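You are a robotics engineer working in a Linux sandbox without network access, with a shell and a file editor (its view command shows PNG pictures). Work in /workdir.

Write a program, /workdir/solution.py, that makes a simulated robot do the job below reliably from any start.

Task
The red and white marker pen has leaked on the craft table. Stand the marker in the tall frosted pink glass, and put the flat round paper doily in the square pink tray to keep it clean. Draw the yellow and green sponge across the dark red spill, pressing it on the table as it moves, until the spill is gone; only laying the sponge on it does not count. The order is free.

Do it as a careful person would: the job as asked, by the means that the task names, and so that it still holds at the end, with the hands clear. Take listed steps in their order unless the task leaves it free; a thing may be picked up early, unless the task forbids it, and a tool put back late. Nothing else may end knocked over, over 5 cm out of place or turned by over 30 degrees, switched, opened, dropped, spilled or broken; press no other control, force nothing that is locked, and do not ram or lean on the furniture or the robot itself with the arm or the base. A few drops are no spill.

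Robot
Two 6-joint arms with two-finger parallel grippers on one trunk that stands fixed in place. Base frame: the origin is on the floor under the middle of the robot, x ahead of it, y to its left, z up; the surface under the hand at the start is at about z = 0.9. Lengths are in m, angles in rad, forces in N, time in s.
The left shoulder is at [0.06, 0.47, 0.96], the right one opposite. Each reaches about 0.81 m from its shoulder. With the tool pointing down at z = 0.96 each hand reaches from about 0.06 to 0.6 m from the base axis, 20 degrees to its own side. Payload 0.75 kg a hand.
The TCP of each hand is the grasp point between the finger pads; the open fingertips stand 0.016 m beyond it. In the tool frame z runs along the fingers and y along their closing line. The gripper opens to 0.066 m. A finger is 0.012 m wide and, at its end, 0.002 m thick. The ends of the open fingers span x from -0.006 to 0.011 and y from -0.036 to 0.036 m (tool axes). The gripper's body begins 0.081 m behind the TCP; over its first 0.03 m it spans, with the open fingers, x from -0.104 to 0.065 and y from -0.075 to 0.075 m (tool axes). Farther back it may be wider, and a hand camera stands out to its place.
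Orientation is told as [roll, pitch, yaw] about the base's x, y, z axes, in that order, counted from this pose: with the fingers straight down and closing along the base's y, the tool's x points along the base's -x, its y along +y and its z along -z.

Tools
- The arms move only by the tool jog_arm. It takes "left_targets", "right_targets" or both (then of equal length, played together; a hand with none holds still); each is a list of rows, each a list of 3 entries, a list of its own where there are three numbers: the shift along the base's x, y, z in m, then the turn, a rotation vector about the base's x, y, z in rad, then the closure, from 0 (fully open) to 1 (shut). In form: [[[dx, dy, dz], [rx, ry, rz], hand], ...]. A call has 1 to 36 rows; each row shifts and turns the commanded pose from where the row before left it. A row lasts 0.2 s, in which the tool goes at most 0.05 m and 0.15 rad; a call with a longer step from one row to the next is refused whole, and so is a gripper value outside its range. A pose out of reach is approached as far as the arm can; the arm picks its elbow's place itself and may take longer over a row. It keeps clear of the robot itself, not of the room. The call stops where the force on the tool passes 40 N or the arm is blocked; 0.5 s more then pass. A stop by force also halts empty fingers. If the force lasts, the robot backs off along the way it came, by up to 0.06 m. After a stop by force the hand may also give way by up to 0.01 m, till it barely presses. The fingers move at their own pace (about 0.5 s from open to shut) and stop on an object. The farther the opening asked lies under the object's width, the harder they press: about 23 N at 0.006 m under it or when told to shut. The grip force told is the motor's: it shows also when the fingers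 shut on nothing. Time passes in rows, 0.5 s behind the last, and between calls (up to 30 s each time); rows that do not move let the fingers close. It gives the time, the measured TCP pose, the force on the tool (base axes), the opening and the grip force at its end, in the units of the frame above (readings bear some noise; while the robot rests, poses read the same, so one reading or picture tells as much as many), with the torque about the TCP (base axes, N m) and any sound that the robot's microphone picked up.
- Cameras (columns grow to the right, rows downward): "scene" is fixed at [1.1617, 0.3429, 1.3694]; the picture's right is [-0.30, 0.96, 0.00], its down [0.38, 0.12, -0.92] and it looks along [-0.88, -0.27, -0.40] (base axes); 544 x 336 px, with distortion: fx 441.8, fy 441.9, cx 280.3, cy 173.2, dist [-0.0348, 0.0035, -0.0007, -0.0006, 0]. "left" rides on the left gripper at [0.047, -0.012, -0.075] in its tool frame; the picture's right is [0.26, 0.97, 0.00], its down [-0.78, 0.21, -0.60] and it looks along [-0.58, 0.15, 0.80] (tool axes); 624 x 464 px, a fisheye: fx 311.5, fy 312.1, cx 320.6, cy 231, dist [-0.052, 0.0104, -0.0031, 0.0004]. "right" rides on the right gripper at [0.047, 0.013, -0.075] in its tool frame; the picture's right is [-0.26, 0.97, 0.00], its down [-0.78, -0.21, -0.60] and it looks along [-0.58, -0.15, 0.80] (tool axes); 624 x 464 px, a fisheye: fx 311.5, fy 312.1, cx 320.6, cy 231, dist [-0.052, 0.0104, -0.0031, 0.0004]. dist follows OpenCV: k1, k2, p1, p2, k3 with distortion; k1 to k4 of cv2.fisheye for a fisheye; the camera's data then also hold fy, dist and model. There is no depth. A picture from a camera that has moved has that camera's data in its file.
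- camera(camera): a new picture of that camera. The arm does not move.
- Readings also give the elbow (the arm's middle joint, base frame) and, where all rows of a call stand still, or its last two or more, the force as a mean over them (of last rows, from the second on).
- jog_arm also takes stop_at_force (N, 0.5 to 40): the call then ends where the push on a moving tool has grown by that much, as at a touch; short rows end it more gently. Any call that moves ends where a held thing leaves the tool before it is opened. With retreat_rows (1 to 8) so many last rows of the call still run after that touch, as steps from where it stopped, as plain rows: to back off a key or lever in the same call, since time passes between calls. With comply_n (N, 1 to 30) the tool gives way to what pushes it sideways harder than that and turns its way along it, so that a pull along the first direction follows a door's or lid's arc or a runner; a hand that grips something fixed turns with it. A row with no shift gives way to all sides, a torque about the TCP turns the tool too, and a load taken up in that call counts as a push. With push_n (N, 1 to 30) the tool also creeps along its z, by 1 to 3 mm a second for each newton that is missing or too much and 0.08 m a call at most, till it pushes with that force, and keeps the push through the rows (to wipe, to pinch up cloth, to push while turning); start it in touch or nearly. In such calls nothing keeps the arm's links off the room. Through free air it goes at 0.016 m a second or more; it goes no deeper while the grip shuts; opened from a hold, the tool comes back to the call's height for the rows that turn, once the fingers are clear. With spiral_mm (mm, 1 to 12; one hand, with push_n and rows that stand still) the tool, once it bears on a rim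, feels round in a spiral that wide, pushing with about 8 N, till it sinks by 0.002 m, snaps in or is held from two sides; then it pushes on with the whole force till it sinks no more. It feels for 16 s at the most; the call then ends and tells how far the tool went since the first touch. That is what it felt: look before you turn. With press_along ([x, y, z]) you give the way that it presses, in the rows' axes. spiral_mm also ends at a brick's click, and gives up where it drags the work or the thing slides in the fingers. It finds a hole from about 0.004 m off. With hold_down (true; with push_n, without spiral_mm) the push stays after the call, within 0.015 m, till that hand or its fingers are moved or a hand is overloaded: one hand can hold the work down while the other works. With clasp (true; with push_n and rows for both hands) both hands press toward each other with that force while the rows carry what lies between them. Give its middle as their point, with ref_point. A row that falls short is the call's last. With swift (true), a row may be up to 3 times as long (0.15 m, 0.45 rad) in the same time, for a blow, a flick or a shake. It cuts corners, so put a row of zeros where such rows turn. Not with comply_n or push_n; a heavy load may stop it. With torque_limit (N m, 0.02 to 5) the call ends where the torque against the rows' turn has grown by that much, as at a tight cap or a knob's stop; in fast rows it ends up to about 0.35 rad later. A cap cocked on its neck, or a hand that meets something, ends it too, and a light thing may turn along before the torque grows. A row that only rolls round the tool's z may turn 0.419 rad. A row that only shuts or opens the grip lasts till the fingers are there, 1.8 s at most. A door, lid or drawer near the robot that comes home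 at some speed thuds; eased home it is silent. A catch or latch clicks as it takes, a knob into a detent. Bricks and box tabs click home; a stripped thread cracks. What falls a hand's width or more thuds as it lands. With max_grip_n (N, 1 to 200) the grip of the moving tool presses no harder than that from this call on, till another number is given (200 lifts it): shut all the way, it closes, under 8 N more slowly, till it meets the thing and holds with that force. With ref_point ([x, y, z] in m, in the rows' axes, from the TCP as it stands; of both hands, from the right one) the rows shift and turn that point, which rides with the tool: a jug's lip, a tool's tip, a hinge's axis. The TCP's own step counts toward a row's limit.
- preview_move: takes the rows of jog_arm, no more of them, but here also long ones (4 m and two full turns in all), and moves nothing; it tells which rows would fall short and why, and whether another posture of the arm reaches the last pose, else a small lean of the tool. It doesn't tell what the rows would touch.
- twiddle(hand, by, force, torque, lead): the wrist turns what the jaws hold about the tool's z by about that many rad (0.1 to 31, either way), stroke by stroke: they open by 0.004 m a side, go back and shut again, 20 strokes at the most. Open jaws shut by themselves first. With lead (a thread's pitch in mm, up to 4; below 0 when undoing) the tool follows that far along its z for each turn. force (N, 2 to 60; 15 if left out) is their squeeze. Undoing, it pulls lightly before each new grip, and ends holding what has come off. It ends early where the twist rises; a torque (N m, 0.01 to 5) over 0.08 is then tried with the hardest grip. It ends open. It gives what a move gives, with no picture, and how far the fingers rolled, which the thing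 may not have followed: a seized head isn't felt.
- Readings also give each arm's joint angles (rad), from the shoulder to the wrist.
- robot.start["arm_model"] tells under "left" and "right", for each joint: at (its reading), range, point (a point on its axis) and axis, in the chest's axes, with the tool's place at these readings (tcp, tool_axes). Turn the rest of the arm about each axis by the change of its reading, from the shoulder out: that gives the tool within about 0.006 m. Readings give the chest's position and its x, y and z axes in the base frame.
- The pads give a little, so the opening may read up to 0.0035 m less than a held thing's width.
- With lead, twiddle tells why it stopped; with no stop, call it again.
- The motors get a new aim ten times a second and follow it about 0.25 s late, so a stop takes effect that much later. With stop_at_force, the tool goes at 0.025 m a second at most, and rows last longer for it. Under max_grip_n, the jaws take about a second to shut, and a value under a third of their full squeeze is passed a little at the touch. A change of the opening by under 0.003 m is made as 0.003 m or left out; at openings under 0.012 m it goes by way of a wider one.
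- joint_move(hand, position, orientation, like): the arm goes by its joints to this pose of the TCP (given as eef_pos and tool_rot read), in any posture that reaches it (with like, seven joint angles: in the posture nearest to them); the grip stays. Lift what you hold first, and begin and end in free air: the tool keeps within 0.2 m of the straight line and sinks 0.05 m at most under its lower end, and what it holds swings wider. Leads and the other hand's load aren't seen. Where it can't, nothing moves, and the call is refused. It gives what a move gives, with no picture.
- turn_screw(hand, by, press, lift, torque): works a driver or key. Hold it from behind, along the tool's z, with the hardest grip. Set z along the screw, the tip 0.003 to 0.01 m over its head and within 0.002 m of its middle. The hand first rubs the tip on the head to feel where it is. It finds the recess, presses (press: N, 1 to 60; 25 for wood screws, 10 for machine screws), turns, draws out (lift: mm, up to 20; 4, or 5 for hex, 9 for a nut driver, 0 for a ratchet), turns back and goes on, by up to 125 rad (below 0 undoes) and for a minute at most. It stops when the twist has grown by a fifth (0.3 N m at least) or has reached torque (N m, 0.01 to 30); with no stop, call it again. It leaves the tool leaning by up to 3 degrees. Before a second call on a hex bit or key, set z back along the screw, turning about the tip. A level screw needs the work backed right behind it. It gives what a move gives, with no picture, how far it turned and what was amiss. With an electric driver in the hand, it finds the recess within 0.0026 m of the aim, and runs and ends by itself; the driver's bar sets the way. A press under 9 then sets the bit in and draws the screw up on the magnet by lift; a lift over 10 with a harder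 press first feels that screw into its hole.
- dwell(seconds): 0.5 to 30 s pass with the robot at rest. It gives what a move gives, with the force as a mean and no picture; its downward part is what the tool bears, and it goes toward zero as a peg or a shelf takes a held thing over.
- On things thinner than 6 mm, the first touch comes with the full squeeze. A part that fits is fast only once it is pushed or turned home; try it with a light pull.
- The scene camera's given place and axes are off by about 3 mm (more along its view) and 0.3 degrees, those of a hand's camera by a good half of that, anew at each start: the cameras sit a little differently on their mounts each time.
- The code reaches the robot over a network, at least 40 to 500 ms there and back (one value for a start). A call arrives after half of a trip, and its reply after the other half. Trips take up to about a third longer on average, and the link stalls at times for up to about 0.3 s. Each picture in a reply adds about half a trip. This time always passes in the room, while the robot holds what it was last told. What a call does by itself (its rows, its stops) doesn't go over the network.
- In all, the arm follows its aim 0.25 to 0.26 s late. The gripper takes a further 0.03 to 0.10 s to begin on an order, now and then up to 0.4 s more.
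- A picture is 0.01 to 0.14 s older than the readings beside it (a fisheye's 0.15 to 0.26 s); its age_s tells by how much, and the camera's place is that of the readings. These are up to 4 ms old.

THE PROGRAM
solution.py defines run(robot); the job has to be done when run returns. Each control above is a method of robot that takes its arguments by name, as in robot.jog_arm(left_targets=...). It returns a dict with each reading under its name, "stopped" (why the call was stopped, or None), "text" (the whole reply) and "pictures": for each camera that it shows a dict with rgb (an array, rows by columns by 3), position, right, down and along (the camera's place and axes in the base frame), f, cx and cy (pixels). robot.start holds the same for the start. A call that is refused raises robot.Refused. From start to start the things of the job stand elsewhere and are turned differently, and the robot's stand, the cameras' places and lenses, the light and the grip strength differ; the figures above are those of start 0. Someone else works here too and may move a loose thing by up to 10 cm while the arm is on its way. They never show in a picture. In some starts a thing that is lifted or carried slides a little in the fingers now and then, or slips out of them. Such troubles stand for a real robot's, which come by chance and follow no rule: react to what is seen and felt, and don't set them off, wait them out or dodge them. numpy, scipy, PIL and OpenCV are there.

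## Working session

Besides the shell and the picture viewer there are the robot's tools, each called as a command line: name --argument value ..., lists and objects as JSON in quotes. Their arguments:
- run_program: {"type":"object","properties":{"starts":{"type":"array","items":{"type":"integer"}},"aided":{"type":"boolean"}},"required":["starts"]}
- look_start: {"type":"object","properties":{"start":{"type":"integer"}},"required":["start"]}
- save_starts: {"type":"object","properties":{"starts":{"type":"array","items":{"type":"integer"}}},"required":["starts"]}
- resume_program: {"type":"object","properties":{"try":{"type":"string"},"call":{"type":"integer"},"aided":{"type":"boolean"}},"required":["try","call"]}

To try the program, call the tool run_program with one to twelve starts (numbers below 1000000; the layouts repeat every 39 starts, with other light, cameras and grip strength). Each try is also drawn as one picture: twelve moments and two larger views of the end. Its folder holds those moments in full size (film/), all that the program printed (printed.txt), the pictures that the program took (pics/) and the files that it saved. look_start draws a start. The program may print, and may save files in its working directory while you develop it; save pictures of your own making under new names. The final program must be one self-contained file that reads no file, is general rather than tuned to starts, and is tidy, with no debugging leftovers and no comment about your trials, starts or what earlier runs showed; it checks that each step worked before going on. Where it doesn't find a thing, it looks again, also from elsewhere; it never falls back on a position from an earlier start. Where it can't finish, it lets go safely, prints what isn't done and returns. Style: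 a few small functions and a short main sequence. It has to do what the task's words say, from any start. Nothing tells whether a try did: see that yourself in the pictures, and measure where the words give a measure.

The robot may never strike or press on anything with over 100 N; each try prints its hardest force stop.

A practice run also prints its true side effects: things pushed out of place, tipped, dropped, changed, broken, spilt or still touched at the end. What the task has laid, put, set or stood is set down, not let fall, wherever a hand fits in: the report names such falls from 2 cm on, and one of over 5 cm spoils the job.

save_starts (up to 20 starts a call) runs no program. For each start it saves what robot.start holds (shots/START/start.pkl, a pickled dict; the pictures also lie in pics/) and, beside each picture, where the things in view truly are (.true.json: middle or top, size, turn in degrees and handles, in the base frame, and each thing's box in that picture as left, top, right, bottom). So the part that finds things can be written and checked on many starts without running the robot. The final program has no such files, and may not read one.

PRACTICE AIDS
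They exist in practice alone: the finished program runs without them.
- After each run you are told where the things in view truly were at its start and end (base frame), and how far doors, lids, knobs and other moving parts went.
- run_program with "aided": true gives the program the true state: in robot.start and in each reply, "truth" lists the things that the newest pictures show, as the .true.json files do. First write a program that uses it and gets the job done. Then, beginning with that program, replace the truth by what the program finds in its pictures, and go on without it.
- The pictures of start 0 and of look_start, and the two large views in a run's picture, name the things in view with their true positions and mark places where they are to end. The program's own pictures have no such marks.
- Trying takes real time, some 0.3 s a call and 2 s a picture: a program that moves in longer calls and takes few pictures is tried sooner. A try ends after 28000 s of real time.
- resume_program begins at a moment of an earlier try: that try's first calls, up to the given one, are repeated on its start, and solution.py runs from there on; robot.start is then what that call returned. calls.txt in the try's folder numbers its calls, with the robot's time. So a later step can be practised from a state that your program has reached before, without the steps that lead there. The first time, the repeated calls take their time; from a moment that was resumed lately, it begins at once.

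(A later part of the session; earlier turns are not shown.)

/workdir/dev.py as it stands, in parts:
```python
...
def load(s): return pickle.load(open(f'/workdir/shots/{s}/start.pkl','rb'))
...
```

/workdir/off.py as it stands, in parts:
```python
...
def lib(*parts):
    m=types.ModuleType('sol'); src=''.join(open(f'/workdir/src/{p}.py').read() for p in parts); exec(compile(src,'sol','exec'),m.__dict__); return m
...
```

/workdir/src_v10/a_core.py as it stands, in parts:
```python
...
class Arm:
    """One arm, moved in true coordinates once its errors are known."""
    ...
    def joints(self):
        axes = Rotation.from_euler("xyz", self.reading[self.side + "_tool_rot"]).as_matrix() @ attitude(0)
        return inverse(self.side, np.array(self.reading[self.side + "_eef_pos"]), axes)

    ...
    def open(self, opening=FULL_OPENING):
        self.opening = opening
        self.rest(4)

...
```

View /workdir/runs/063_start420/film.png

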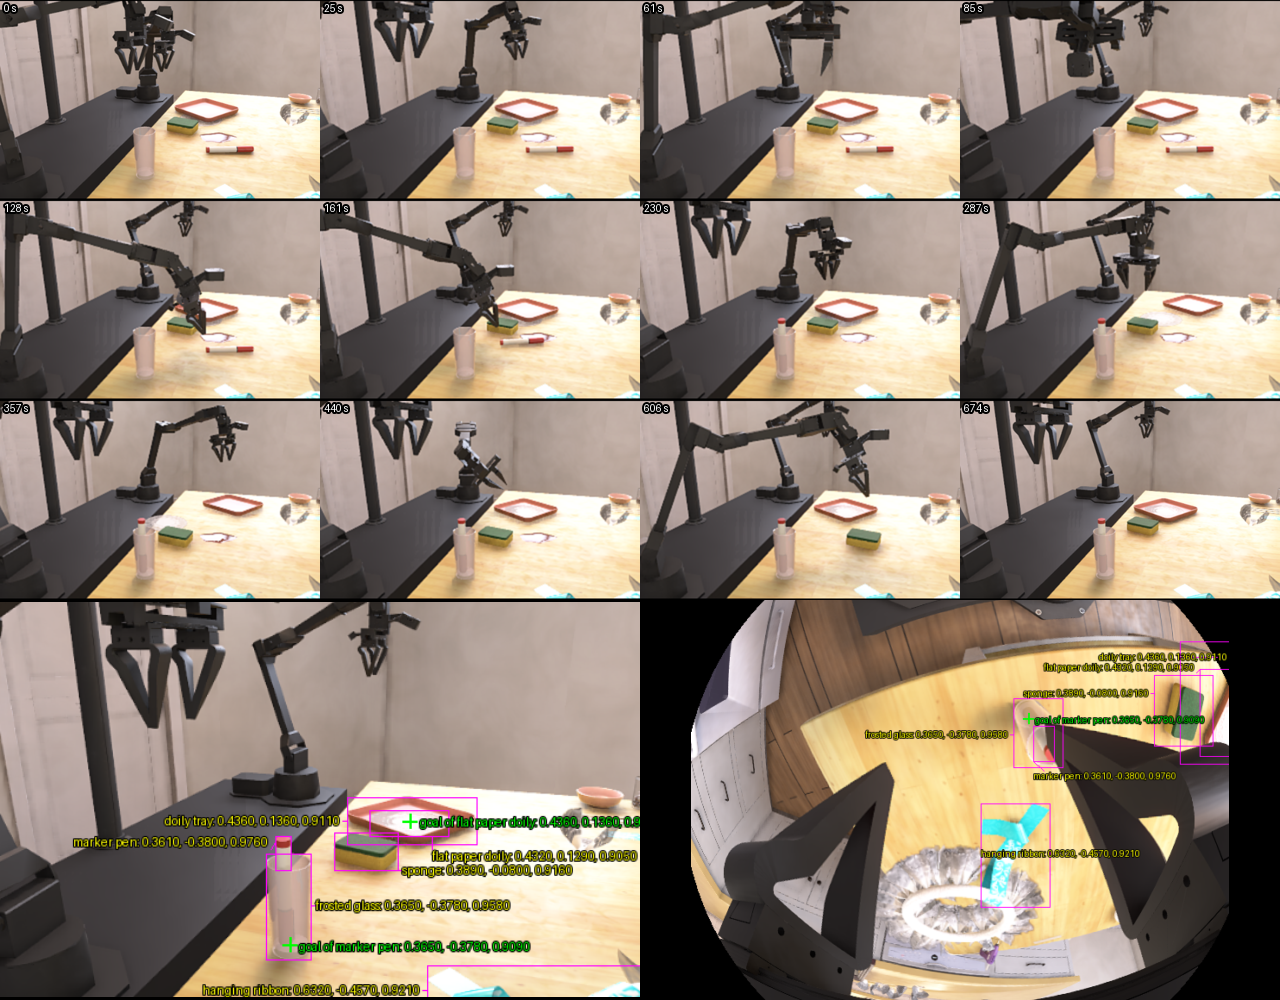

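```bash
cd /workdir; cat ends.py; cat pt.py; cat runs/063_start420/printed.txt; head -c 1500 runs/063_start420/calls.txt; ls runs/063_start420/pics | tr '\n' ' '
```

```text
import glob,sys,cv2,os
from dev import sheet
ds=[d for a in sys.argv[1:] for d in sorted(glob.glob(f'runs/{a}*'))]; ims=[]
for d in ds:
    f=sorted(glob.glob(d+'/film/*.png'))[-1]; im=cv2.imread(f); ims.append(cv2.resize(im[90:],None,fx=0.85,fy=0.85,interpolation=cv2.INTER_AREA))
sheet(ims,3,'pics/v.png',[d.split('start')[1] for d in ds],rgb=False)
"""pt.py run ncols scale t0 t1 : pictures of an unlogged run between two times"""
import sys,glob,cv2,os,numpy as np
from dev import sheet
d='/workdir/runs/'+sys.argv[1]; n=int(sys.argv[2]); sc=float(sys.argv[3]); t0,t1=map(float,sys.argv[4:6])
calls=[l.split() for l in open(d+'/calls.txt')]; cams=[(int(c[0]),float(c[1])) for c in calls if c[3].startswith('camera')]
fs=sorted((f for f in glob.glob(d+'/pics/*.png') if not os.path.basename(f).startswith('000')),key=lambda f:int(os.path.basename(f).split('_')[0]))
print(len(cams),len(fs))
ims=[];lab=[]
for (k,t),f in zip(cams,fs):
    if t0<=t<=t1: ims.append(cv2.resize(cv2.imread(f),None,fx=sc,fy=sc,interpolation=cv2.INTER_AREA)); lab.append(f"{k} {t:.0f}s {os.path.basename(f)[-9:-4]}")
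sheet(ims,n,'/workdir/pics/v.png',lab,rgb=False)
Could not stand the marker in the glass: the marker is no longer under the fingers
1 1.1 s jog_arm
2 6.1 s jog_arm
3 7.1 s jog_arm
4 9.1 s jog_arm
5 10.3 s jog_arm
6 11.5 s jog_arm
7 11.7 s camera
8 13.9 s jog_arm
9 15.1 s jog_arm
10 15.4 s camera
11 19.2 s jog_arm
12 20.4 s jog_arm
13 20.7 s camera
14 24.1 s jog_arm
15 25.3 s jog_arm
16 25.6 s camera
17 27.9 s jog_arm
18 29.1 s jog_arm
19 29.4 s camera
20 32.6 s jog_arm
21 33.8 s jog_arm
22 34.1 s camera
23 39.2 s jog_arm
24 40.4 s jog_arm
25 40.7 s camera
26 43.1 s jog_arm
27 44.3 s jog_arm
28 44.6 s camera
29 45.8 s jog_arm
30 50.0 s jog_arm
31 51.2 s jog_arm
32 52.4 s jog_arm
33 52.7 s camera
34 54.9 s jog_arm
35 56.1 s jog_arm
36 56.4 s camera
37 60.2 s jog_arm
38 61.4 s jog_arm
39 61.7 s camera
40 65.1 s jog_arm
41 66.3 s jog_arm
42 66.6 s camera
43 68.9 s jog_arm
44 70.1 s jog_arm
45 70.4 s camera
46 73.4 s jog_arm
47 74.6 s jog_arm
48 74.9 s camera
49 79.9 s jog_arm
50 81.1 s jog_arm
51 81.4 s camera
52 83.8 s jog_arm
53 85.0 s jog_arm
54 85.2 s camera
55 86.4 s jog_arm
56 90.8 s jog_arm
57 113.6 s jog_arm
58 114.8 s jog_arm
59 115.0 s camera
60 117.6 s jog_arm
61 118.8 s jog_arm
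62 119.1 s camera
63 121.8 s jog_arm
64 123.0 s jog_arm
65 123.3 s camera
66 125.7 s jog_arm
67 127.0 s jog_arm
68 128.4 s jog_arm
69 129.6 s jog_arm
70 129.9 s camera
71 131.6 s jog_arm
72 132.6 s jog_arm
73 133.8 s jog_arm
74 134.1 s camera
75 136.1 s jog_arm
76 137.5 s jog_arm
77 139.1 s jog_arm
78 140.7 s jog_arm
79 143.5 s jog_arm
80 145.1 s jog_arm
81 146.3 s jog_arm
82 146.6 s camera
83 149.0 s jog_arm
84 150.2 s jog000_left.json 000_left.png 000_right.json 000_right.png 000_scene.json 000_scene.png 009_left.json 009_left.png 012_left.json 012_left.png 016_left.json 016_left.png 020_left.json 020_left.png 023_left.json 023_left.png 027_left.json 027_left.png 031_left.json 031_left.png 035_left.json 035_left.png 041_right.json 041_right.png 045_right.json 045_right.png 049_right.json 049_right.png 052_right.json 052_right.png 056_right.json 056_right.png 060_right.json 060_right.png 064_right.json 064_right.png 068_right.json 068_right.png 075_right.json 075_right.png 078_right.json 078_right.png 082_right.json 082_right.png 088_right.json 088_right.png 092_right.json 092_right.png 102_right.json 102_right.png 105_right.json 105_right.png 109_right.json 109_right.png 115_right.json 115_right.png 122_right.json 122_right.png 129_right.json 129_right.png 135_right.json 135_right.png 139_right.json 139_right.png 151_right.json 151_right.png 154_right.json 154_right.png 160_left.json 160_left.png 163_left.json 163_left.png 166_left.json 166_left.png 172_left.json 172_left.png 179_left.json 179_left.png 201_left.json 201_left.png 205_left.json 205_left.png 208_left.json 208_left.png 216_right.json 216_right.png 234_right.json 234_right.png 240_left.json 240_left.png 243_left.json 243_left.png 247_left.json 247_left.png 262_left.json 262_left.png 266_left.json 266_left.png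 269_left.json 269_left.png 274_left.json 274_left.png 278_left.json 278_left.png 300_left.json 300_left.png 303_left.json 303_left.png 321_left.json 321_left.png 334_left.json 334_left.png 339_right.json 339_right.png 342_right.json 342_right.png 346_right.json 346_right.png 351_right.json 351_right.png 373_right.json 373_right.png 378_right.json 378_right.png 401_right.json 401_right.png 407_right.json 407_right.png 427_right.json 427_right.png 433_right.json 433_right.png 449_right.json 449_right.png 452_right.json 452_right.png 458_right.json 458_right.png 484_right.json 484_right.png 487_right.json 487_right.png 490_right.json 490_right.png 495_left.json 495_left.png 500_right.json 500_right.png 
```

```bash
cd /workdir; python3 pt.py 063_start420 3 0.65 120 165
```

```text
71 71
```

View /workdir/pics/v.png

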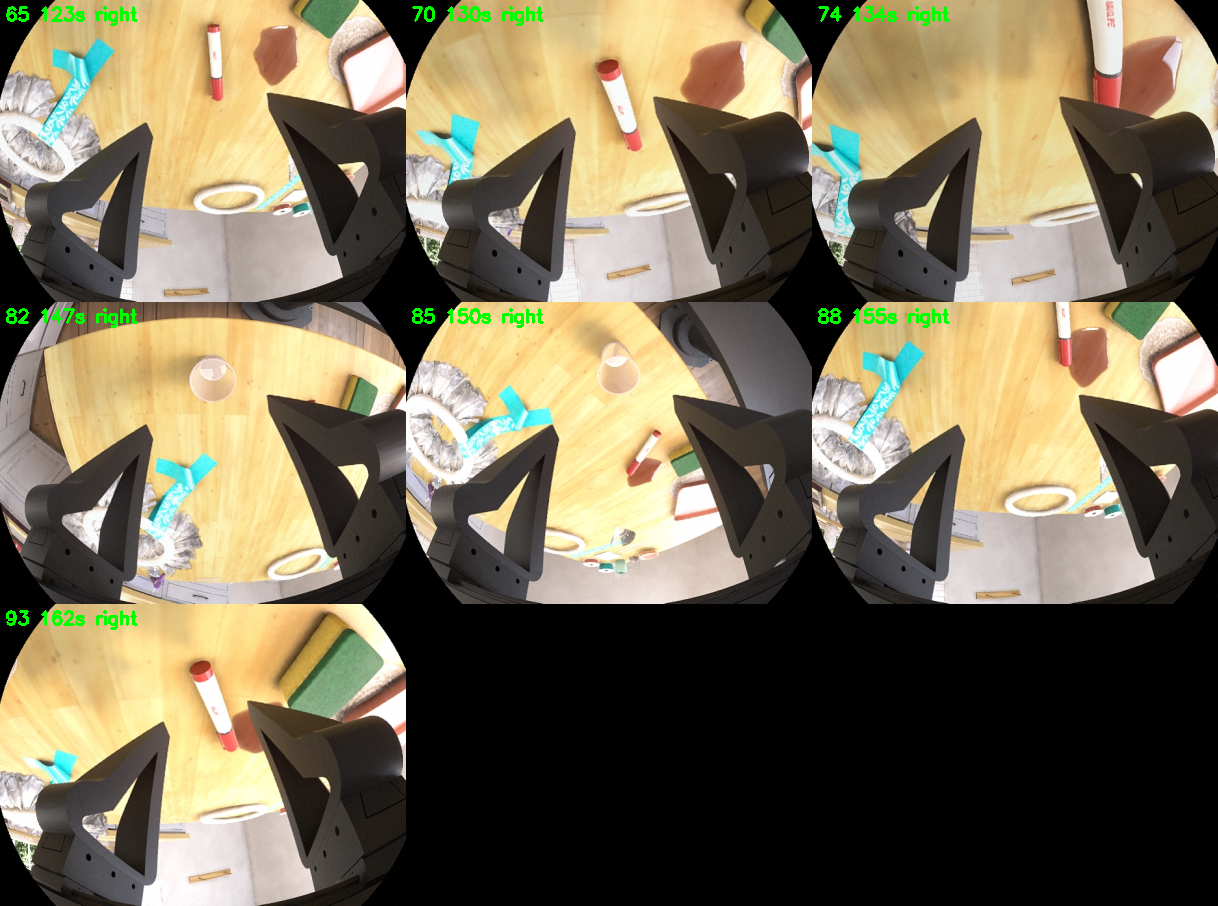

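run_program --starts '[424,425,426,427,428,429,430,431,432,433,434,435]'

```text
start 424: the program ran to its end; ended at 648 s after 502 calls; force stops 0; side effects: none; picture: runs/064_start424/film.png
truly, at the start (base frame, m): marker pen middle [0.394, -0.342, 0.909], turned 32.0 degrees; pink tumbler top [0.485, -0.51, 0.909], turned -46.0 degrees; flat paper doily middle [0.43, 0.0, 0.9], its own corners [[0.479, 0.069, 0.9], [0.361, 0.049, 0.9], [0.381, -0.07, 0.902], [0.5, -0.049, 0.9]], 100% lying open; doily tray middle [0.54, 0.19, 0.911], turned -92.0 degrees; sponge middle [0.34, -0.059, 0.916]; frosted glass middle [0.485, -0.51, 0.958], turned -46.0 degrees; hanging ribbon middle [0.632, -0.507, 0.921], its own corners [[0.531, -0.442, 0.9], [0.554, -0.412, 0.9], [0.582, -0.547, 0.9], [0.546, -0.538, 0.9]], 54% lying open
truly, at the end (base frame, m): marker pen middle [0.481, -0.51, 0.976], turned -119.0 degrees; pink tumbler top [0.485, -0.51, 0.909], turned -46.0 degrees; flat paper doily middle [0.545, 0.191, 0.906], its own corners [[0.597, 0.258, 0.904], [0.478, 0.243, 0.908], [0.495, 0.125, 0.917], [0.612, 0.139, 0.904]], 100% lying open; doily tray middle [0.542, 0.191, 0.911], turned -92.0 degrees; sponge middle [0.458, 0.138, 0.938]; frosted glass middle [0.485, -0.51, 0.958], turned -46.0 degrees
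Could not stand the marker in the glass: the marker is no longer under the fingers
The doily clings to the sponge: the two are moved together, and the sponge stays on the tray's rim

start 425: the program ran to its end; ended at 889 s after 580 calls; force stops 0; side effects: none; picture: runs/064_start425/film.png
truly, at the start (base frame, m): marker pen middle [0.423, -0.233, 0.909], turned -161.0 degrees; pink tumbler top [0.309, -0.39, 0.909], turned 31.0 degrees; flat paper doily middle [0.38, 0.05, 0.9], its own corners [[0.429, 0.119, 0.9], [0.311, 0.099, 0.9], [0.331, -0.02, 0.9], [0.45, 0.001, 0.9]], 100% lying open; doily tray middle [0.382, 0.235, 0.911], turned 142.0 degrees; sponge middle [0.281, -0.027, 0.916]; frosted glass middle [0.309, -0.39, 0.958], turned 31.0 degrees; hanging ribbon middle [0.582, -0.457, 0.921], its own corners [[0.481, -0.392, 0.9], [0.504, -0.362, 0.9], [0.532, -0.497, 0.9], [0.496, -0.488, 0.9]], 54% lying open; bead dish middle [0.79, 0.39, 0.917], turned -180.0 degrees
truly, at the end (base frame, m): marker pen middle [0.306, -0.391, 0.976], turned 8.0 degrees; pink tumbler top [0.309, -0.39, 0.909], turned 31.0 degrees; flat paper doily middle [0.385, 0.227, 0.905], its own corners [[0.465, 0.257, 0.904], [0.356, 0.307, 0.905], [0.306, 0.198, 0.907], [0.415, 0.148, 0.904]], 100% lying open; doily tray middle [0.384, 0.235, 0.911], turned 141.0 degrees; sponge middle [0.273, 0.223, 0.942]; frosted glass middle [0.309, -0.39, 0.958], turned 31.0 degrees; hanging ribbon middle [0.582, -0.457, 0.921], its own corners [[0.481, -0.392, 0.9], [0.504, -0.362, 0.9], [0.532, -0.497, 0.9], [0.496, -0.488, 0.9]], 54% lying open
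Could not stand the marker in the glass: the marker is no longer under the fingers
Could not stand the marker in the glass: the right arm stopped in row 4 (right hand): the held thing left the tool; the commanded pose is now the measured one
Could not stand the marker in the glass: the right arm stopped in row 5 (right hand): the held thing left the tool; the commanded pose is now the measured one
The doily clings to the sponge: the two are moved together, and the sponge stays on the tray's rim

start 426: the program ran to its end; ended at 589 s after 369 calls; force stops 0; side effects: none; picture: runs/064_start426/film.png
truly, at the start (base frame, m): marker pen middle [0.336, 0.014, 0.909], turned 136.0 degrees; pink tumbler top [0.303, -0.219, 0.909], turned 41.0 degrees; flat paper doily middle [0.38, 0.299, 0.9], its own corners [[0.428, 0.369, 0.9], [0.31, 0.348, 0.9], [0.331, 0.229, 0.9], [0.45, 0.251, 0.901]], 100% lying open; doily tray middle [0.409, 0.386, 0.911], turned 158.0 degrees; sponge middle [0.306, 0.182, 0.916]; frosted glass middle [0.303, -0.219, 0.958], turned 41.0 degrees; hanging ribbon middle [0.582, -0.207, 0.921], its own corners [[0.48, -0.142, 0.9], [0.504, -0.112, 0.9], [0.532, -0.247, 0.9], [0.496, -0.238, 0.9]], 54% lying open
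truly, at the end (base frame, m): marker pen middle [0.298, -0.221, 0.976], turned -27.0 degrees; pink tumbler top [0.303, -0.219, 0.909], turned 41.0 degrees; flat paper doily middle [0.404, 0.379, 0.904], its own corners [[0.387, 0.462, 0.904], [0.32, 0.362, 0.904], [0.42, 0.296, 0.904], [0.487, 0.396, 0.905]], 100% lying open; doily tray middle [0.406, 0.384, 0.911], turned 157.0 degrees; sponge middle [0.307, 0.184, 0.916]; frosted glass middle [0.303, -0.219, 0.958], turned 41.0 degrees

start 427: the program ran to its end; ended at 594 s after 401 calls; force stops 0; side effects: none; picture: runs/064_start427/film.png
truly, at the start (base frame, m): marker pen middle [0.322, -0.267, 0.909], turned -24.0 degrees; pink tumbler top [0.283, -0.372, 0.909], turned -27.0 degrees; flat paper doily middle [0.38, 0.05, 0.9], its own corners [[0.429, 0.119, 0.9], [0.311, 0.099, 0.9], [0.331, -0.019, 0.902], [0.45, 0.001, 0.9]], 100% lying open; doily tray middle [0.379, 0.35, 0.911], turned -79.0 degrees; sponge middle [0.31, -0.053, 0.916]; frosted glass middle [0.283, -0.372, 0.958], turned -27.0 degrees; hanging ribbon middle [0.582, -0.457, 0.921], its own corners [[0.481, -0.392, 0.9], [0.504, -0.362, 0.9], [0.532, -0.497, 0.9], [0.496, -0.488, 0.9]], 54% lying open
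truly, at the end (base frame, m): marker pen middle [0.283, -0.372, 0.976], turned -38.0 degrees; pink tumbler top [0.283, -0.372, 0.909], turned -28.0 degrees; flat paper doily middle [0.383, 0.344, 0.915], its own corners [[0.45, 0.394, 0.904], [0.331, 0.41, 0.905], [0.318, 0.296, 0.938], [0.435, 0.277, 0.922]], 100% lying open; doily tray middle [0.38, 0.351, 0.911], turned -79.0 degrees; sponge middle [0.286, 0.267, 0.936]; frosted glass middle [0.283, -0.372, 0.958], turned -28.0 degrees; hanging ribbon middle [0.582, -0.457, 0.921], its own corners [[0.481, -0.392, 0.9], [0.504, -0.362, 0.9], [0.532, -0.497, 0.9], [0.496, -0.488, 0.9]], 54% lying open
The doily clings to the sponge: the two are moved together, and the sponge stays on the tray's rim

start 428: the program ran to its end; ended at 650 s after 473 calls; force stops 0; side effects: none; picture: runs/064_start428/film.png
truly, at the start (base frame, m): marker pen middle [0.433, -0.238, 0.909], turned 143.0 degrees; pink tumbler top [0.546, -0.304, 0.909], turned -143.0 degrees; flat paper doily middle [0.43, 0.05, 0.9], its own corners [[0.479, 0.119, 0.9], [0.361, 0.099, 0.9], [0.381, -0.02, 0.901], [0.5, 0.001, 0.9]], 100% lying open; doily tray middle [0.492, 0.306, 0.911], turned -129.0 degrees; sponge middle [0.323, -0.006, 0.916]; frosted glass middle [0.546, -0.304, 0.958], turned -143.0 degrees
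truly, at the end (base frame, m): marker pen middle [0.539, -0.306, 0.976], turned -123.0 degrees; pink tumbler top [0.546, -0.304, 0.909], turned -143.0 degrees; flat paper doily middle [0.497, 0.305, 0.904], its own corners [[0.568, 0.351, 0.904], [0.451, 0.376, 0.905], [0.425, 0.259, 0.906], [0.543, 0.233, 0.904]], 100% lying open; doily tray middle [0.492, 0.306, 0.911], turned -129.0 degrees; sponge middle [0.388, 0.295, 0.938]; frosted glass middle [0.546, -0.304, 0.958], turned -143.0 degrees
Could not stand the marker in the glass: the right arm stopped in row 1 (right hand): the held thing left the tool; the commanded pose is now the measured one
Could not stand the marker in the glass: the right arm stopped in row 3 (right hand): the held thing left the tool; the commanded pose is now the measured one
The doily clings to the sponge: the two are moved together, and the sponge stays on the tray's rim

start 429: the program crashed; ended at 0 s after 0 calls; force stops 0; side effects: none; picture: runs/064_start429/film.png
truly, at the start (base frame, m): marker pen middle [0.539, -0.223, 0.909], turned -1.0 degrees; pink tumbler top [0.32, -0.364, 0.909], turned -69.0 degrees; flat paper doily middle [0.43, 0.049, 0.9], its own corners [[0.479, 0.118, 0.9], [0.36, 0.098, 0.9], [0.38, -0.02, 0.9], [0.499, 0.0, 0.9]], 100% lying open; doily tray middle [0.484, 0.179, 0.911], turned 75.0 degrees; sponge middle [0.337, -0.153, 0.916]; frosted glass middle [0.32, -0.364, 0.958], turned -69.0 degrees; hanging ribbon middle [0.632, -0.457, 0.921], its own corners [[0.53, -0.392, 0.9], [0.554, -0.362, 0.9], [0.582, -0.497, 0.9], [0.545, -0.488, 0.9]], 54% lying open; doily wreath middle [0.756, -0.592, 0.958], turned 180.0 degrees
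truly, at the end (base frame, m): marker pen middle [0.539, -0.223, 0.909], turned -1.0 degrees; pink tumbler top [0.32, -0.364, 0.909], turned -69.0 degrees; flat paper doily middle [0.43, 0.049, 0.9], its own corners [[0.479, 0.118, 0.9], [0.36, 0.098, 0.9], [0.38, -0.02, 0.9], [0.499, 0.0, 0.9]], 100% lying open; doily tray middle [0.484, 0.179, 0.911], turned 75.0 degrees; sponge middle [0.337, -0.153, 0.916]; frosted glass middle [0.32, -0.364, 0.958], turned -69.0 degrees; hanging ribbon middle [0.632, -0.457, 0.921], its own corners [[0.53, -0.392, 0.9], [0.554, -0.362, 0.9], [0.582, -0.497, 0.9], [0.545, -0.488, 0.9]], 54% lying open; doily wreath middle [0.756, -0.592, 0.958], turned 180.0 degrees
solution.py:132: RuntimeWarning: divide by zero encountered in scalar divide
  for count in itertools.count(int(np.linalg.norm(shift) / step) + 1):
Traceback (most recent call last):
  File "solution.py", line 1321, in run
    if attempt(table, Table.study, "find the things on the table", tries=2):
       ~~~~~~~^^^^^^^^^^^^^^^^^^^^^^^^^^^^^^^^^^^^^^^^^^^^^^^^^^^^^^^^^^^^^
  File "solution.py", line 1305, in attempt
    step(table)
    ~~~~^^^^^^^
  File "solution.py", line 513, in study
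    views = self.survey()
  File "solution.py", line 508, in survey
    arm.park()
    ~~~~~~~~^^
  File "solution.py", line 168, in park
    self.move(at_height(self.pose()[0], max(self.pose()[0][2], 1.12)))
    ~~~~~~~~~^^^^^^^^^^^^^^^^^^^^^^^^^^^^^^^^^^^^^^^^^^^^^^^^^^^^^^^^^
  File "solution.py", line 132, in move
    for count in itertools.count(int(np.linalg.norm(shift) / step) + 1):
                                 ~~~^^^^^^^^^^^^^^^^^^^^^^^^^^^^^^
OverflowError: cannot convert float infinity to integer

start 430: the program ran to its end; ended at 451 s after 296 calls; force stops 0; side effects: none; picture: runs/064_start430/film.png
truly, at the start (base frame, m): marker pen middle [0.465, -0.261, 0.909], turned 141.0 degrees; pink tumbler top [0.329, -0.421, 0.909], turned 96.0 degrees; flat paper doily middle [0.43, 0.05, 0.9], its own corners [[0.479, 0.119, 0.9], [0.36, 0.099, 0.9], [0.381, -0.02, 0.9], [0.5, 0.001, 0.9]], 100% lying open; doily tray middle [0.451, 0.305, 0.911], turned -70.0 degrees; sponge middle [0.343, -0.069, 0.916]; frosted glass middle [0.329, -0.421, 0.958], turned 96.0 degrees; hanging ribbon middle [0.632, -0.457, 0.921], its own corners [[0.53, -0.392, 0.9], [0.554, -0.362, 0.9], [0.582, -0.497, 0.9], [0.545, -0.488, 0.9]], 54% lying open
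truly, at the end (base frame, m): marker pen middle [0.326, -0.422, 0.976], turned -37.0 degrees; pink tumbler top [0.329, -0.421, 0.909], turned 96.0 degrees; flat paper doily middle [0.445, 0.299, 0.904], its own corners [[0.441, 0.383, 0.904], [0.36, 0.295, 0.904], [0.449, 0.214, 0.904], [0.53, 0.302, 0.904]], 100% lying open; doily tray middle [0.447, 0.302, 0.911], turned -70.0 degrees; sponge middle [0.344, -0.071, 0.916]; frosted glass middle [0.329, -0.421, 0.958], turned 96.0 degrees; hanging ribbon middle [0.632, -0.457, 0.921], its own corners [[0.53, -0.392, 0.9], [0.554, -0.362, 0.9], [0.582, -0.497, 0.9], [0.545, -0.488, 0.9]], 54% lying open

start 431: the program ran to its end; ended at 599 s after 335 calls; force stops 0; side effects: none; picture: runs/064_start431/film.png
truly, at the start (base frame, m): marker pen middle [0.538, -0.298, 0.909], turned -148.0 degrees; pink tumbler top [0.372, -0.325, 0.909], turned -101.0 degrees; flat paper doily middle [0.43, 0.05, 0.9], its own corners [[0.479, 0.12, 0.9], [0.36, 0.099, 0.9], [0.381, -0.02, 0.9], [0.5, 0.001, 0.9]], 100% lying open; doily tray middle [0.547, 0.225, 0.911], turned -66.0 degrees; sponge middle [0.377, -0.113, 0.916]; frosted glass middle [0.372, -0.325, 0.958], turned -101.0 degrees; hanging ribbon middle [0.632, -0.457, 0.921], its own corners [[0.531, -0.392, 0.9], [0.554, -0.362, 0.9], [0.582, -0.497, 0.9], [0.546, -0.488, 0.9]], 54% lying open
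truly, at the end (base frame, m): marker pen middle [0.366, -0.33, 0.976], turned -42.0 degrees; pink tumbler top [0.372, -0.325, 0.909], turned -101.0 degrees; flat paper doily middle [0.557, 0.224, 0.904], its own corners [[0.555, 0.309, 0.904], [0.472, 0.222, 0.904], [0.559, 0.139, 0.905], [0.642, 0.226, 0.904]], 100% lying open; doily tray middle [0.551, 0.224, 0.911], turned -65.0 degrees; sponge middle [0.375, -0.11, 0.916]; frosted glass middle [0.372, -0.325, 0.958], turned -101.0 degrees; hanging ribbon middle [0.632, -0.457, 0.921], its own corners [[0.531, -0.392, 0.9], [0.554, -0.362, 0.9], [0.582, -0.497, 0.9], [0.546, -0.488, 0.9]], 54% lying open

start 432: the program ran to its end; ended at 691 s after 526 calls; force stops 0; side effects: none; picture: runs/064_start432/film.png
truly, at the start (base frame, m): marker pen middle [0.342, -0.314, 0.909], turned -150.0 degrees; pink tumbler top [0.427, -0.43, 0.909], turned 78.0 degrees; flat paper doily middle [0.38, -0.001, 0.9], its own corners [[0.428, 0.069, 0.9], [0.31, 0.048, 0.9], [0.331, -0.07, 0.904], [0.449, -0.049, 0.9]], 100% lying open; doily tray middle [0.424, 0.119, 0.911], turned -145.0 degrees; sponge middle [0.337, -0.089, 0.917]; frosted glass middle [0.427, -0.43, 0.958], turned 78.0 degrees; hanging ribbon middle [0.582, -0.507, 0.921], its own corners [[0.48, -0.442, 0.9], [0.504, -0.412, 0.9], [0.532, -0.547, 0.9], [0.495, -0.538, 0.9]], 54% lying open
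truly, at the end (base frame, m): marker pen middle [0.424, -0.432, 0.976], turned -60.0 degrees; pink tumbler top [0.427, -0.43, 0.909], turned 78.0 degrees; flat paper doily middle [0.428, 0.124, 0.906], its own corners [[0.509, 0.1, 0.904], [0.452, 0.205, 0.905], [0.35, 0.148, 0.92], [0.404, 0.043, 0.906]], 100% lying open; doily tray middle [0.425, 0.122, 0.911], turned -145.0 degrees; sponge middle [0.339, 0.135, 0.936]; frosted glass middle [0.427, -0.43, 0.958], turned 78.0 degrees; hanging ribbon middle [0.582, -0.507, 0.921], its own corners [[0.48, -0.442, 0.9], [0.504, -0.412, 0.9], [0.532, -0.547, 0.9], [0.495, -0.538, 0.9]], 54% lying open
The doily clings to the sponge: the two are moved together, and the sponge stays on the tray's rim

start 433: the program ran to its end; ended at 414 s after 305 calls; force stops 0; side effects: none; picture: runs/064_start433/film.png
truly, at the start (base frame, m): marker pen middle [0.317, -0.278, 0.909], turned 110.0 degrees; pink tumbler top [0.299, -0.401, 0.909], turned 128.0 degrees; flat paper doily middle [0.38, 0.05, 0.9], its own corners [[0.429, 0.119, 0.9], [0.31, 0.099, 0.9], [0.331, -0.02, 0.9], [0.45, 0.001, 0.9]], 100% lying open; doily tray middle [0.477, 0.342, 0.911], turned -15.0 degrees; sponge middle [0.26, -0.063, 0.916]; frosted glass middle [0.299, -0.401, 0.958], turned 128.0 degrees; hanging ribbon middle [0.582, -0.457, 0.921], its own corners [[0.48, -0.392, 0.9], [0.504, -0.362, 0.9], [0.532, -0.497, 0.9], [0.495, -0.488, 0.9]], 54% lying open
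truly, at the end (base frame, m): marker pen middle [0.297, -0.404, 0.976], turned -30.0 degrees; pink tumbler top [0.299, -0.401, 0.909], turned 128.0 degrees; flat paper doily middle [0.472, 0.34, 0.905], its own corners [[0.461, 0.424, 0.904], [0.387, 0.329, 0.906], [0.482, 0.255, 0.906], [0.556, 0.35, 0.904]], 100% lying open; doily tray middle [0.477, 0.342, 0.911], turned -15.0 degrees; sponge middle [0.267, -0.065, 0.916]; frosted glass middle [0.299, -0.401, 0.958], turned 128.0 degrees; hanging ribbon middle [0.582, -0.457, 0.921], its own corners [[0.48, -0.392, 0.9], [0.504, -0.362, 0.9], [0.532, -0.497, 0.9], [0.495, -0.488, 0.9]], 54% lying open

start 434: the program ran to its end; ended at 582 s after 439 calls; force stops 0; side effects: none; picture: runs/064_start434/film.png
truly, at the start (base frame, m): marker pen middle [0.301, -0.206, 0.909], turned -174.0 degrees; pink tumbler top [0.318, -0.414, 0.909], turned -146.0 degrees; flat paper doily middle [0.38, 0.049, 0.9], its own corners [[0.429, 0.118, 0.9], [0.31, 0.098, 0.9], [0.331, -0.02, 0.9], [0.449, 0.0, 0.9]], 100% lying open; doily tray middle [0.391, 0.171, 0.911], turned 81.0 degrees; sponge middle [0.293, -0.051, 0.916]; frosted glass middle [0.318, -0.414, 0.958], turned -146.0 degrees; hanging ribbon middle [0.582, -0.457, 0.921], its own corners [[0.481, -0.392, 0.9], [0.504, -0.362, 0.9], [0.532, -0.497, 0.9], [0.496, -0.488, 0.9]], 54% lying open
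truly, at the end (base frame, m): marker pen middle [0.316, -0.413, 0.976], turned -47.0 degrees; pink tumbler top [0.318, -0.414, 0.909], turned -146.0 degrees; flat paper doily middle [0.379, 0.176, 0.905], its own corners [[0.401, 0.258, 0.904], [0.297, 0.198, 0.908], [0.357, 0.094, 0.905], [0.461, 0.154, 0.904]], 100% lying open; doily tray middle [0.384, 0.179, 0.911], turned 80.0 degrees; sponge middle [0.301, -0.042, 0.916]; frosted glass middle [0.318, -0.414, 0.958], turned -146.0 degrees; hanging ribbon middle [0.582, -0.457, 0.921], its own corners [[0.481, -0.392, 0.9], [0.504, -0.362, 0.9], [0.532, -0.497, 0.9], [0.496, -0.488, 0.9]], 54% lying open

start 435: the program ran to its end; ended at 493 s after 397 calls; force stops 0; side effects: none; picture: runs/064_start435/film.png
truly, at the start (base frame, m): marker pen middle [0.365, -0.165, 0.909], turned -173.0 degrees; pink tumbler top [0.344, -0.266, 0.909], turned 105.0 degrees; flat paper doily middle [0.379, 0.1, 0.9], its own corners [[0.428, 0.169, 0.9], [0.31, 0.149, 0.9], [0.33, 0.031, 0.9], [0.449, 0.051, 0.9]], 100% lying open; doily tray middle [0.467, 0.212, 0.911], turned 64.0 degrees; sponge middle [0.269, -0.028, 0.916]; frosted glass middle [0.344, -0.266, 0.958], turned 105.0 degrees; hanging ribbon middle [0.582, -0.407, 0.921], its own corners [[0.481, -0.342, 0.9], [0.504, -0.312, 0.9], [0.532, -0.447, 0.9], [0.496, -0.438, 0.9]], 54% lying open
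truly, at the end (base frame, m): marker pen middle [0.339, -0.272, 0.976], turned -27.0 degrees; pink tumbler top [0.344, -0.266, 0.909], turned 105.0 degrees; flat paper doily middle [0.449, 0.198, 0.904], its own corners [[0.469, 0.281, 0.904], [0.366, 0.219, 0.904], [0.428, 0.116, 0.904], [0.531, 0.178, 0.904]], 100% lying open; doily tray middle [0.448, 0.201, 0.911], turned 62.0 degrees; sponge middle [0.264, -0.029, 0.916]; frosted glass middle [0.344, -0.266, 0.958], turned 105.0 degrees; hanging ribbon middle [0.582, -0.407, 0.921], its own corners [[0.481, -0.342, 0.9], [0.504, -0.312, 0.9], [0.532, -0.447, 0.9], [0.496, -0.438, 0.9]], 54% lying open
```

save_starts --starts '[429]'

```text
shots/429: start.pkl, pics/000_scene.true.json, pics/000_right.true.json, pics/000_left.true.json
```

```bash
cd /workdir; cat > t.py <<'P'
from off import *
S=lib('a_core')
rows=[]
for f in sorted(glob.glob('shots/*/start.pkl'),key=lambda f:int(f.split('/')[1])):
    st=pickle.load(open(f,'rb')); n=int(f.split('/')[1])
    class Rb: start=st
    for side in S.SIDES:
        a=S.Arm(Rb,side); q=a.joints(); qr=np.array(st[side+'_joint angles'])
        d=np.abs(q-np.delete(qr,2)).max()
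        rows.append((n,side,np.array(st[side+'_eef_pos']),np.array(st[side+'_tool_rot']),q,qr,d))
print(len(rows))
for r in rows:
    if r[0] in(429,0) or r[6]>0.05 or r[4][2]<0.9: print(*r)
P
python3 t.py | head -40; python3 ends.py 064
```

```text
212
0 left [0.3966 0.4699 1.0894] [0.    0.009 0.004] [-0.0003 -0.0663  1.5498 -0.      1.6671 -0.0043] [ 0.    -0.068  0.     1.552  0.     1.667  0.002] 0.0062777751802242905
0 right [ 0.3433 -0.2397  1.0954] [-0.007  0.007  0.002] [ 0.6831  0.033   1.4122 -0.001   1.7062  0.681 ] [0.682 0.033 0.    1.412 0.    1.707 0.681] 0.0011334390543012995
1 left [0.2848 0.056  1.094 ] [ 0.012  0.007 -0.002] [-1.0732  0.4694  0.7848 -0.0004  1.9013 -1.0713] [1.073 0.468 0.    0.787 0.    1.899 1.072] 2.146179340524026
2 left [0.2855 0.0536 1.0942] [ 0.012  0.005 -0.002] [-1.075   0.4826  0.7621  0.0014  1.9099 -1.0725] [1.075 0.482 0.    0.764 0.    1.909 1.073] 2.1500308884884523
5 left [0.2876 0.0418 1.0937] [ 0.012  0.007 -0.002] [-1.082   0.5549  0.64   -0.0006  1.9605 -1.0802] [1.082 0.553 0.    0.644 0.    1.96  1.08 ] 2.1640325376182576
6 left [0.2778 0.0843 1.0946] [ 0.014  0.007 -0.002] [-1.0571  0.3337  0.9992  0.0008  1.8243 -1.0549] [1.058 0.333 0.    1.002 0.    1.822 1.054] 2.115114410750469
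7 left [0.2887 0.0303 1.0933] [ 0.012  0.007 -0.002] [-1.0909  0.6431  0.4833 -0.0007  2.0291 -1.0892] [1.091 0.644 0.    0.483 0.002 2.03  1.089] 2.181918047955961
8 left [0.2861 0.0495 1.0939] [ 0.014  0.005 -0.002] [-1.0784  0.5072  0.7216  0.0024  1.9275 -1.0755] [1.077 0.506 0.    0.724 0.    1.927 1.075] 2.1553900064586013
9 left [0.2817 0.071  1.0945] [0.012 0.005 0.   ] [-1.0643  0.3934  0.9065  0.0015  1.8546 -1.0638] [1.065 0.394 0.    0.906 0.    1.855 1.063] 2.1292692021261113
10 left [0.2867 0.047  1.0942] [ 0.011  0.005 -0.001] [-1.0791  0.5201  0.6984  0.0009  1.9351 -1.0778] [1.079 0.518 0.    0.702 0.    1.934 1.075] 2.1581488716729744
11 left [0.3022 0.1849 1.1436] [ 0.007  0.007 -0.002] [-0.8662  0.1039  1.1572 -0.0008  1.8904 -0.8644] [0.866 0.103 0.    1.159 0.002 1.888 0.864] 1.7321608742360213
11 right [ 0.279  -0.0798  1.121 ] [-0.009  0.007  0.001] [1.0586 0.3901 0.8187 0.0018 1.944  1.0582] [1.058 0.389 0.    0.822 0.002 1.943 1.056] 0.003265944688313316
12 left [0.2838 0.06   1.0944] [ 0.012  0.007 -0.002] [-1.071   0.4482  0.8183 -0.0004  1.8889 -1.0691] [1.072 0.447 0.    0.82  0.    1.888 1.068] 2.142986001739552
13 left [0.2851 0.0548 1.0942] [ 0.01   0.005 -0.002] [-1.0742  0.4734  0.7773  0.0004  1.902  -1.072 ] [1.073 0.473 0.    0.78  0.    1.902 1.072] 2.1471668778300055
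14 left [0.2827 0.0646 1.0951] [ 0.009  0.007 -0.002] [-1.0677  0.4228  0.8573 -0.0019  1.8728 -1.0662] [1.068 0.422 0.    0.86  0.002 1.871 1.066] 2.135698986213602
15 left [0.2866 0.0461 1.0941] [ 0.012  0.005 -0.002] [-1.0804  0.5258  0.689   0.0014  1.9397 -1.0779] [1.08  0.525 0.    0.689 0.    1.941 1.077] 2.160411586598251
17 left [0.2886 0.0362 1.0946] [ 0.01   0.006 -0.002] [-1.0856  0.5958  0.5645 -0.0007  1.993  -1.0838] [1.086 0.595 0.    0.567 0.002 1.991 1.084] 2.171552761937531
18 left [0.2887 0.0317 1.0935] [ 0.012  0.005 -0.002] [-1.0903  0.6298  0.507   0.0013  2.0177 -1.0878] [1.091 0.632 0.    0.504 0.    2.019 1.087] 2.181330644428691
21 left [0.2867 0.045  1.0946] [ 0.011  0.007 -0.001] [-1.0804  0.5338  0.6734 -0.0011  1.9473 -1.0797] [1.08  0.531 0.    0.679 0.002 1.944 1.079] 2.160370786627776
22 left [0.2865 0.0467 1.0948] [0.01  0.005 0.   ] [-1.0796  0.5215  0.6939  0.0003  1.9374 -1.0795] [1.079 0.52  0.    0.696 0.    1.937 1.079] 2.1586072851662053
25 left [0.2859 0.0493 1.0945] [ 0.012  0.007 -0.002] [-1.0778  0.508   0.718  -0.0005  1.9294 -1.076 ] [1.077 0.506 0.    0.721 0.    1.927 1.075] 2.1548255775238423
26 left [0.2851 0.0558 1.115 ] [0.012 0.005 0.   ] [-1.0736  0.5217  0.6208  0.0015  2.0121 -1.0729] [1.073 0.522 0.    0.623 0.    2.012 1.072] 2.1465543458306167
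28 left [0.3286 0.2594 1.0961] [0.005 0.007 0.   ] [-0.6647 -0.0486  1.5071 -0.0004  1.6917 -0.6648] [ 0.665 -0.047  0.     1.506  0.     1.693  0.663] 1.3297249291880533
28 right [ 0.2852 -0.0545  1.0943] [-0.012  0.005 -0.002] [ 1.0747  0.4774  0.7704 -0.0014  1.9068  1.0762] [1.075 0.478 0.    0.771 0.    1.906 1.075] 0.0013658881218184815
29 left [0.2879 0.0387 1.094 ] [ 0.01   0.007 -0.002] [-1.0841  0.5743  0.6048 -0.0016  1.9746 -1.0827] [1.084 0.574 0.    0.606 0.002 1.976 1.084] 2.1680767691477483
31 left [0.2881 0.0357 1.0935] [ 0.012  0.007 -0.002] [-1.0869  0.5972  0.5659 -0.0006  1.9924 -1.0852] [1.087 0.595 0.    0.569 0.002 1.991 1.084] 2.1739434512808895
32 left [0.2879 0.0386 1.0938] [0.012 0.005 0.   ] [-1.0853  0.5756  0.6032  0.0013  1.9757 -1.0847] [1.084 0.574 0.    0.606 0.    1.976 1.084] 2.1692644697441583
34 left [0.2876 0.0411 1.0937] [ 0.012  0.007 -0.002] [-1.0827  0.5593  0.6323 -0.0006  1.9638 -1.0809] [1.082 0.557 0.    0.637 0.002 1.962 1.082] 2.1647056031354412
35 left [0.2849 0.0552 1.0948] [ 0.01   0.007 -0.002] [-1.0734  0.4731  0.7757 -0.0014  1.9049 -1.0718] [1.073 0.473 0.    0.777 0.002 1.904 1.072] 2.14639512976232
36 left [0.3069 0.2841 1.1272] [ 0.003  0.007 -0.003] [-0.6442 -0.1404  1.5035 -0.0018  1.7859 -0.6416] [ 0.644 -0.14   0.     1.504  0.002  1.787  0.642] 1.2882238842323976
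36 right [ 0.2866 -0.0454  1.094 ] [-0.012  0.005  0.   ] [ 1.0811  0.5296  0.6828 -0.0013  1.9421  1.0806] [1.08  0.531 0.    0.682 0.    1.944 1.079] 0.0019242150119072043
37 left [0.2827 0.0665 1.0938] [ 0.014  0.007 -0.002] [-1.0668  0.4168  0.8714  0.0007  1.8689 -1.0645] [1.066 0.415 0.    0.876 0.    1.866 1.065] 2.1327676628744205
38 left [0.2796 0.0755 1.0943] [0.009 0.006 0.   ] [-1.0625  0.3677  0.9477 -0.0009  1.837  -1.0627] [1.063 0.368 0.    0.948 0.    1.838 1.063] 2.1256806237894366
39 left [0.2848 0.0572 1.116 ] [ 0.011  0.005 -0.002] [-1.0725  0.5139  0.6306  0.001   2.0092 -1.0701] [1.072 0.513 0.    0.632 0.    2.007 1.07 ] 2.1445072155480007
47 left [0.2845 0.0588 1.0941] [ 0.014  0.005 -0.002] [-1.0721  0.4561  0.8065  0.0025  1.8937 -1.0693] [1.072 0.454 0.    0.81  0.    1.892 1.07 ] 2.144054678372883
76 left [0.2829 0.0652 1.0938] [ 0.012  0.007 -0.002] [-1.0673  0.4213  0.8642 -0.0003  1.8699 -1.0654] [1.068 0.421 0.    0.867 0.    1.869 1.065] 2.135324390892525
200 left [0.2895 0.0261 1.0935] [0.014 0.007 0.   ] [-1.0937  0.7006  0.375   0.0002  2.0817 -1.0936] [1.094 0.695 0.    0.387 0.    2.075 1.093] 2.187719125266741
201 left [0.2853 0.0528 1.0937] [ 0.014  0.007 -0.002] [-1.0759  0.4882  0.7543  0.0006  1.9147 -1.0736] [1.075 0.487 0.    0.756 0.    1.915 1.073] 2.1508607166940097
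202 left [0.2888 0.0323 1.0935] [ 0.012  0.007 -0.002] [-1.0889  0.6269  0.5123 -0.0007  2.0163 -1.0871] [1.089 0.625 0.    0.518 0.002 2.014 1.087] 2.1778803769565815
```

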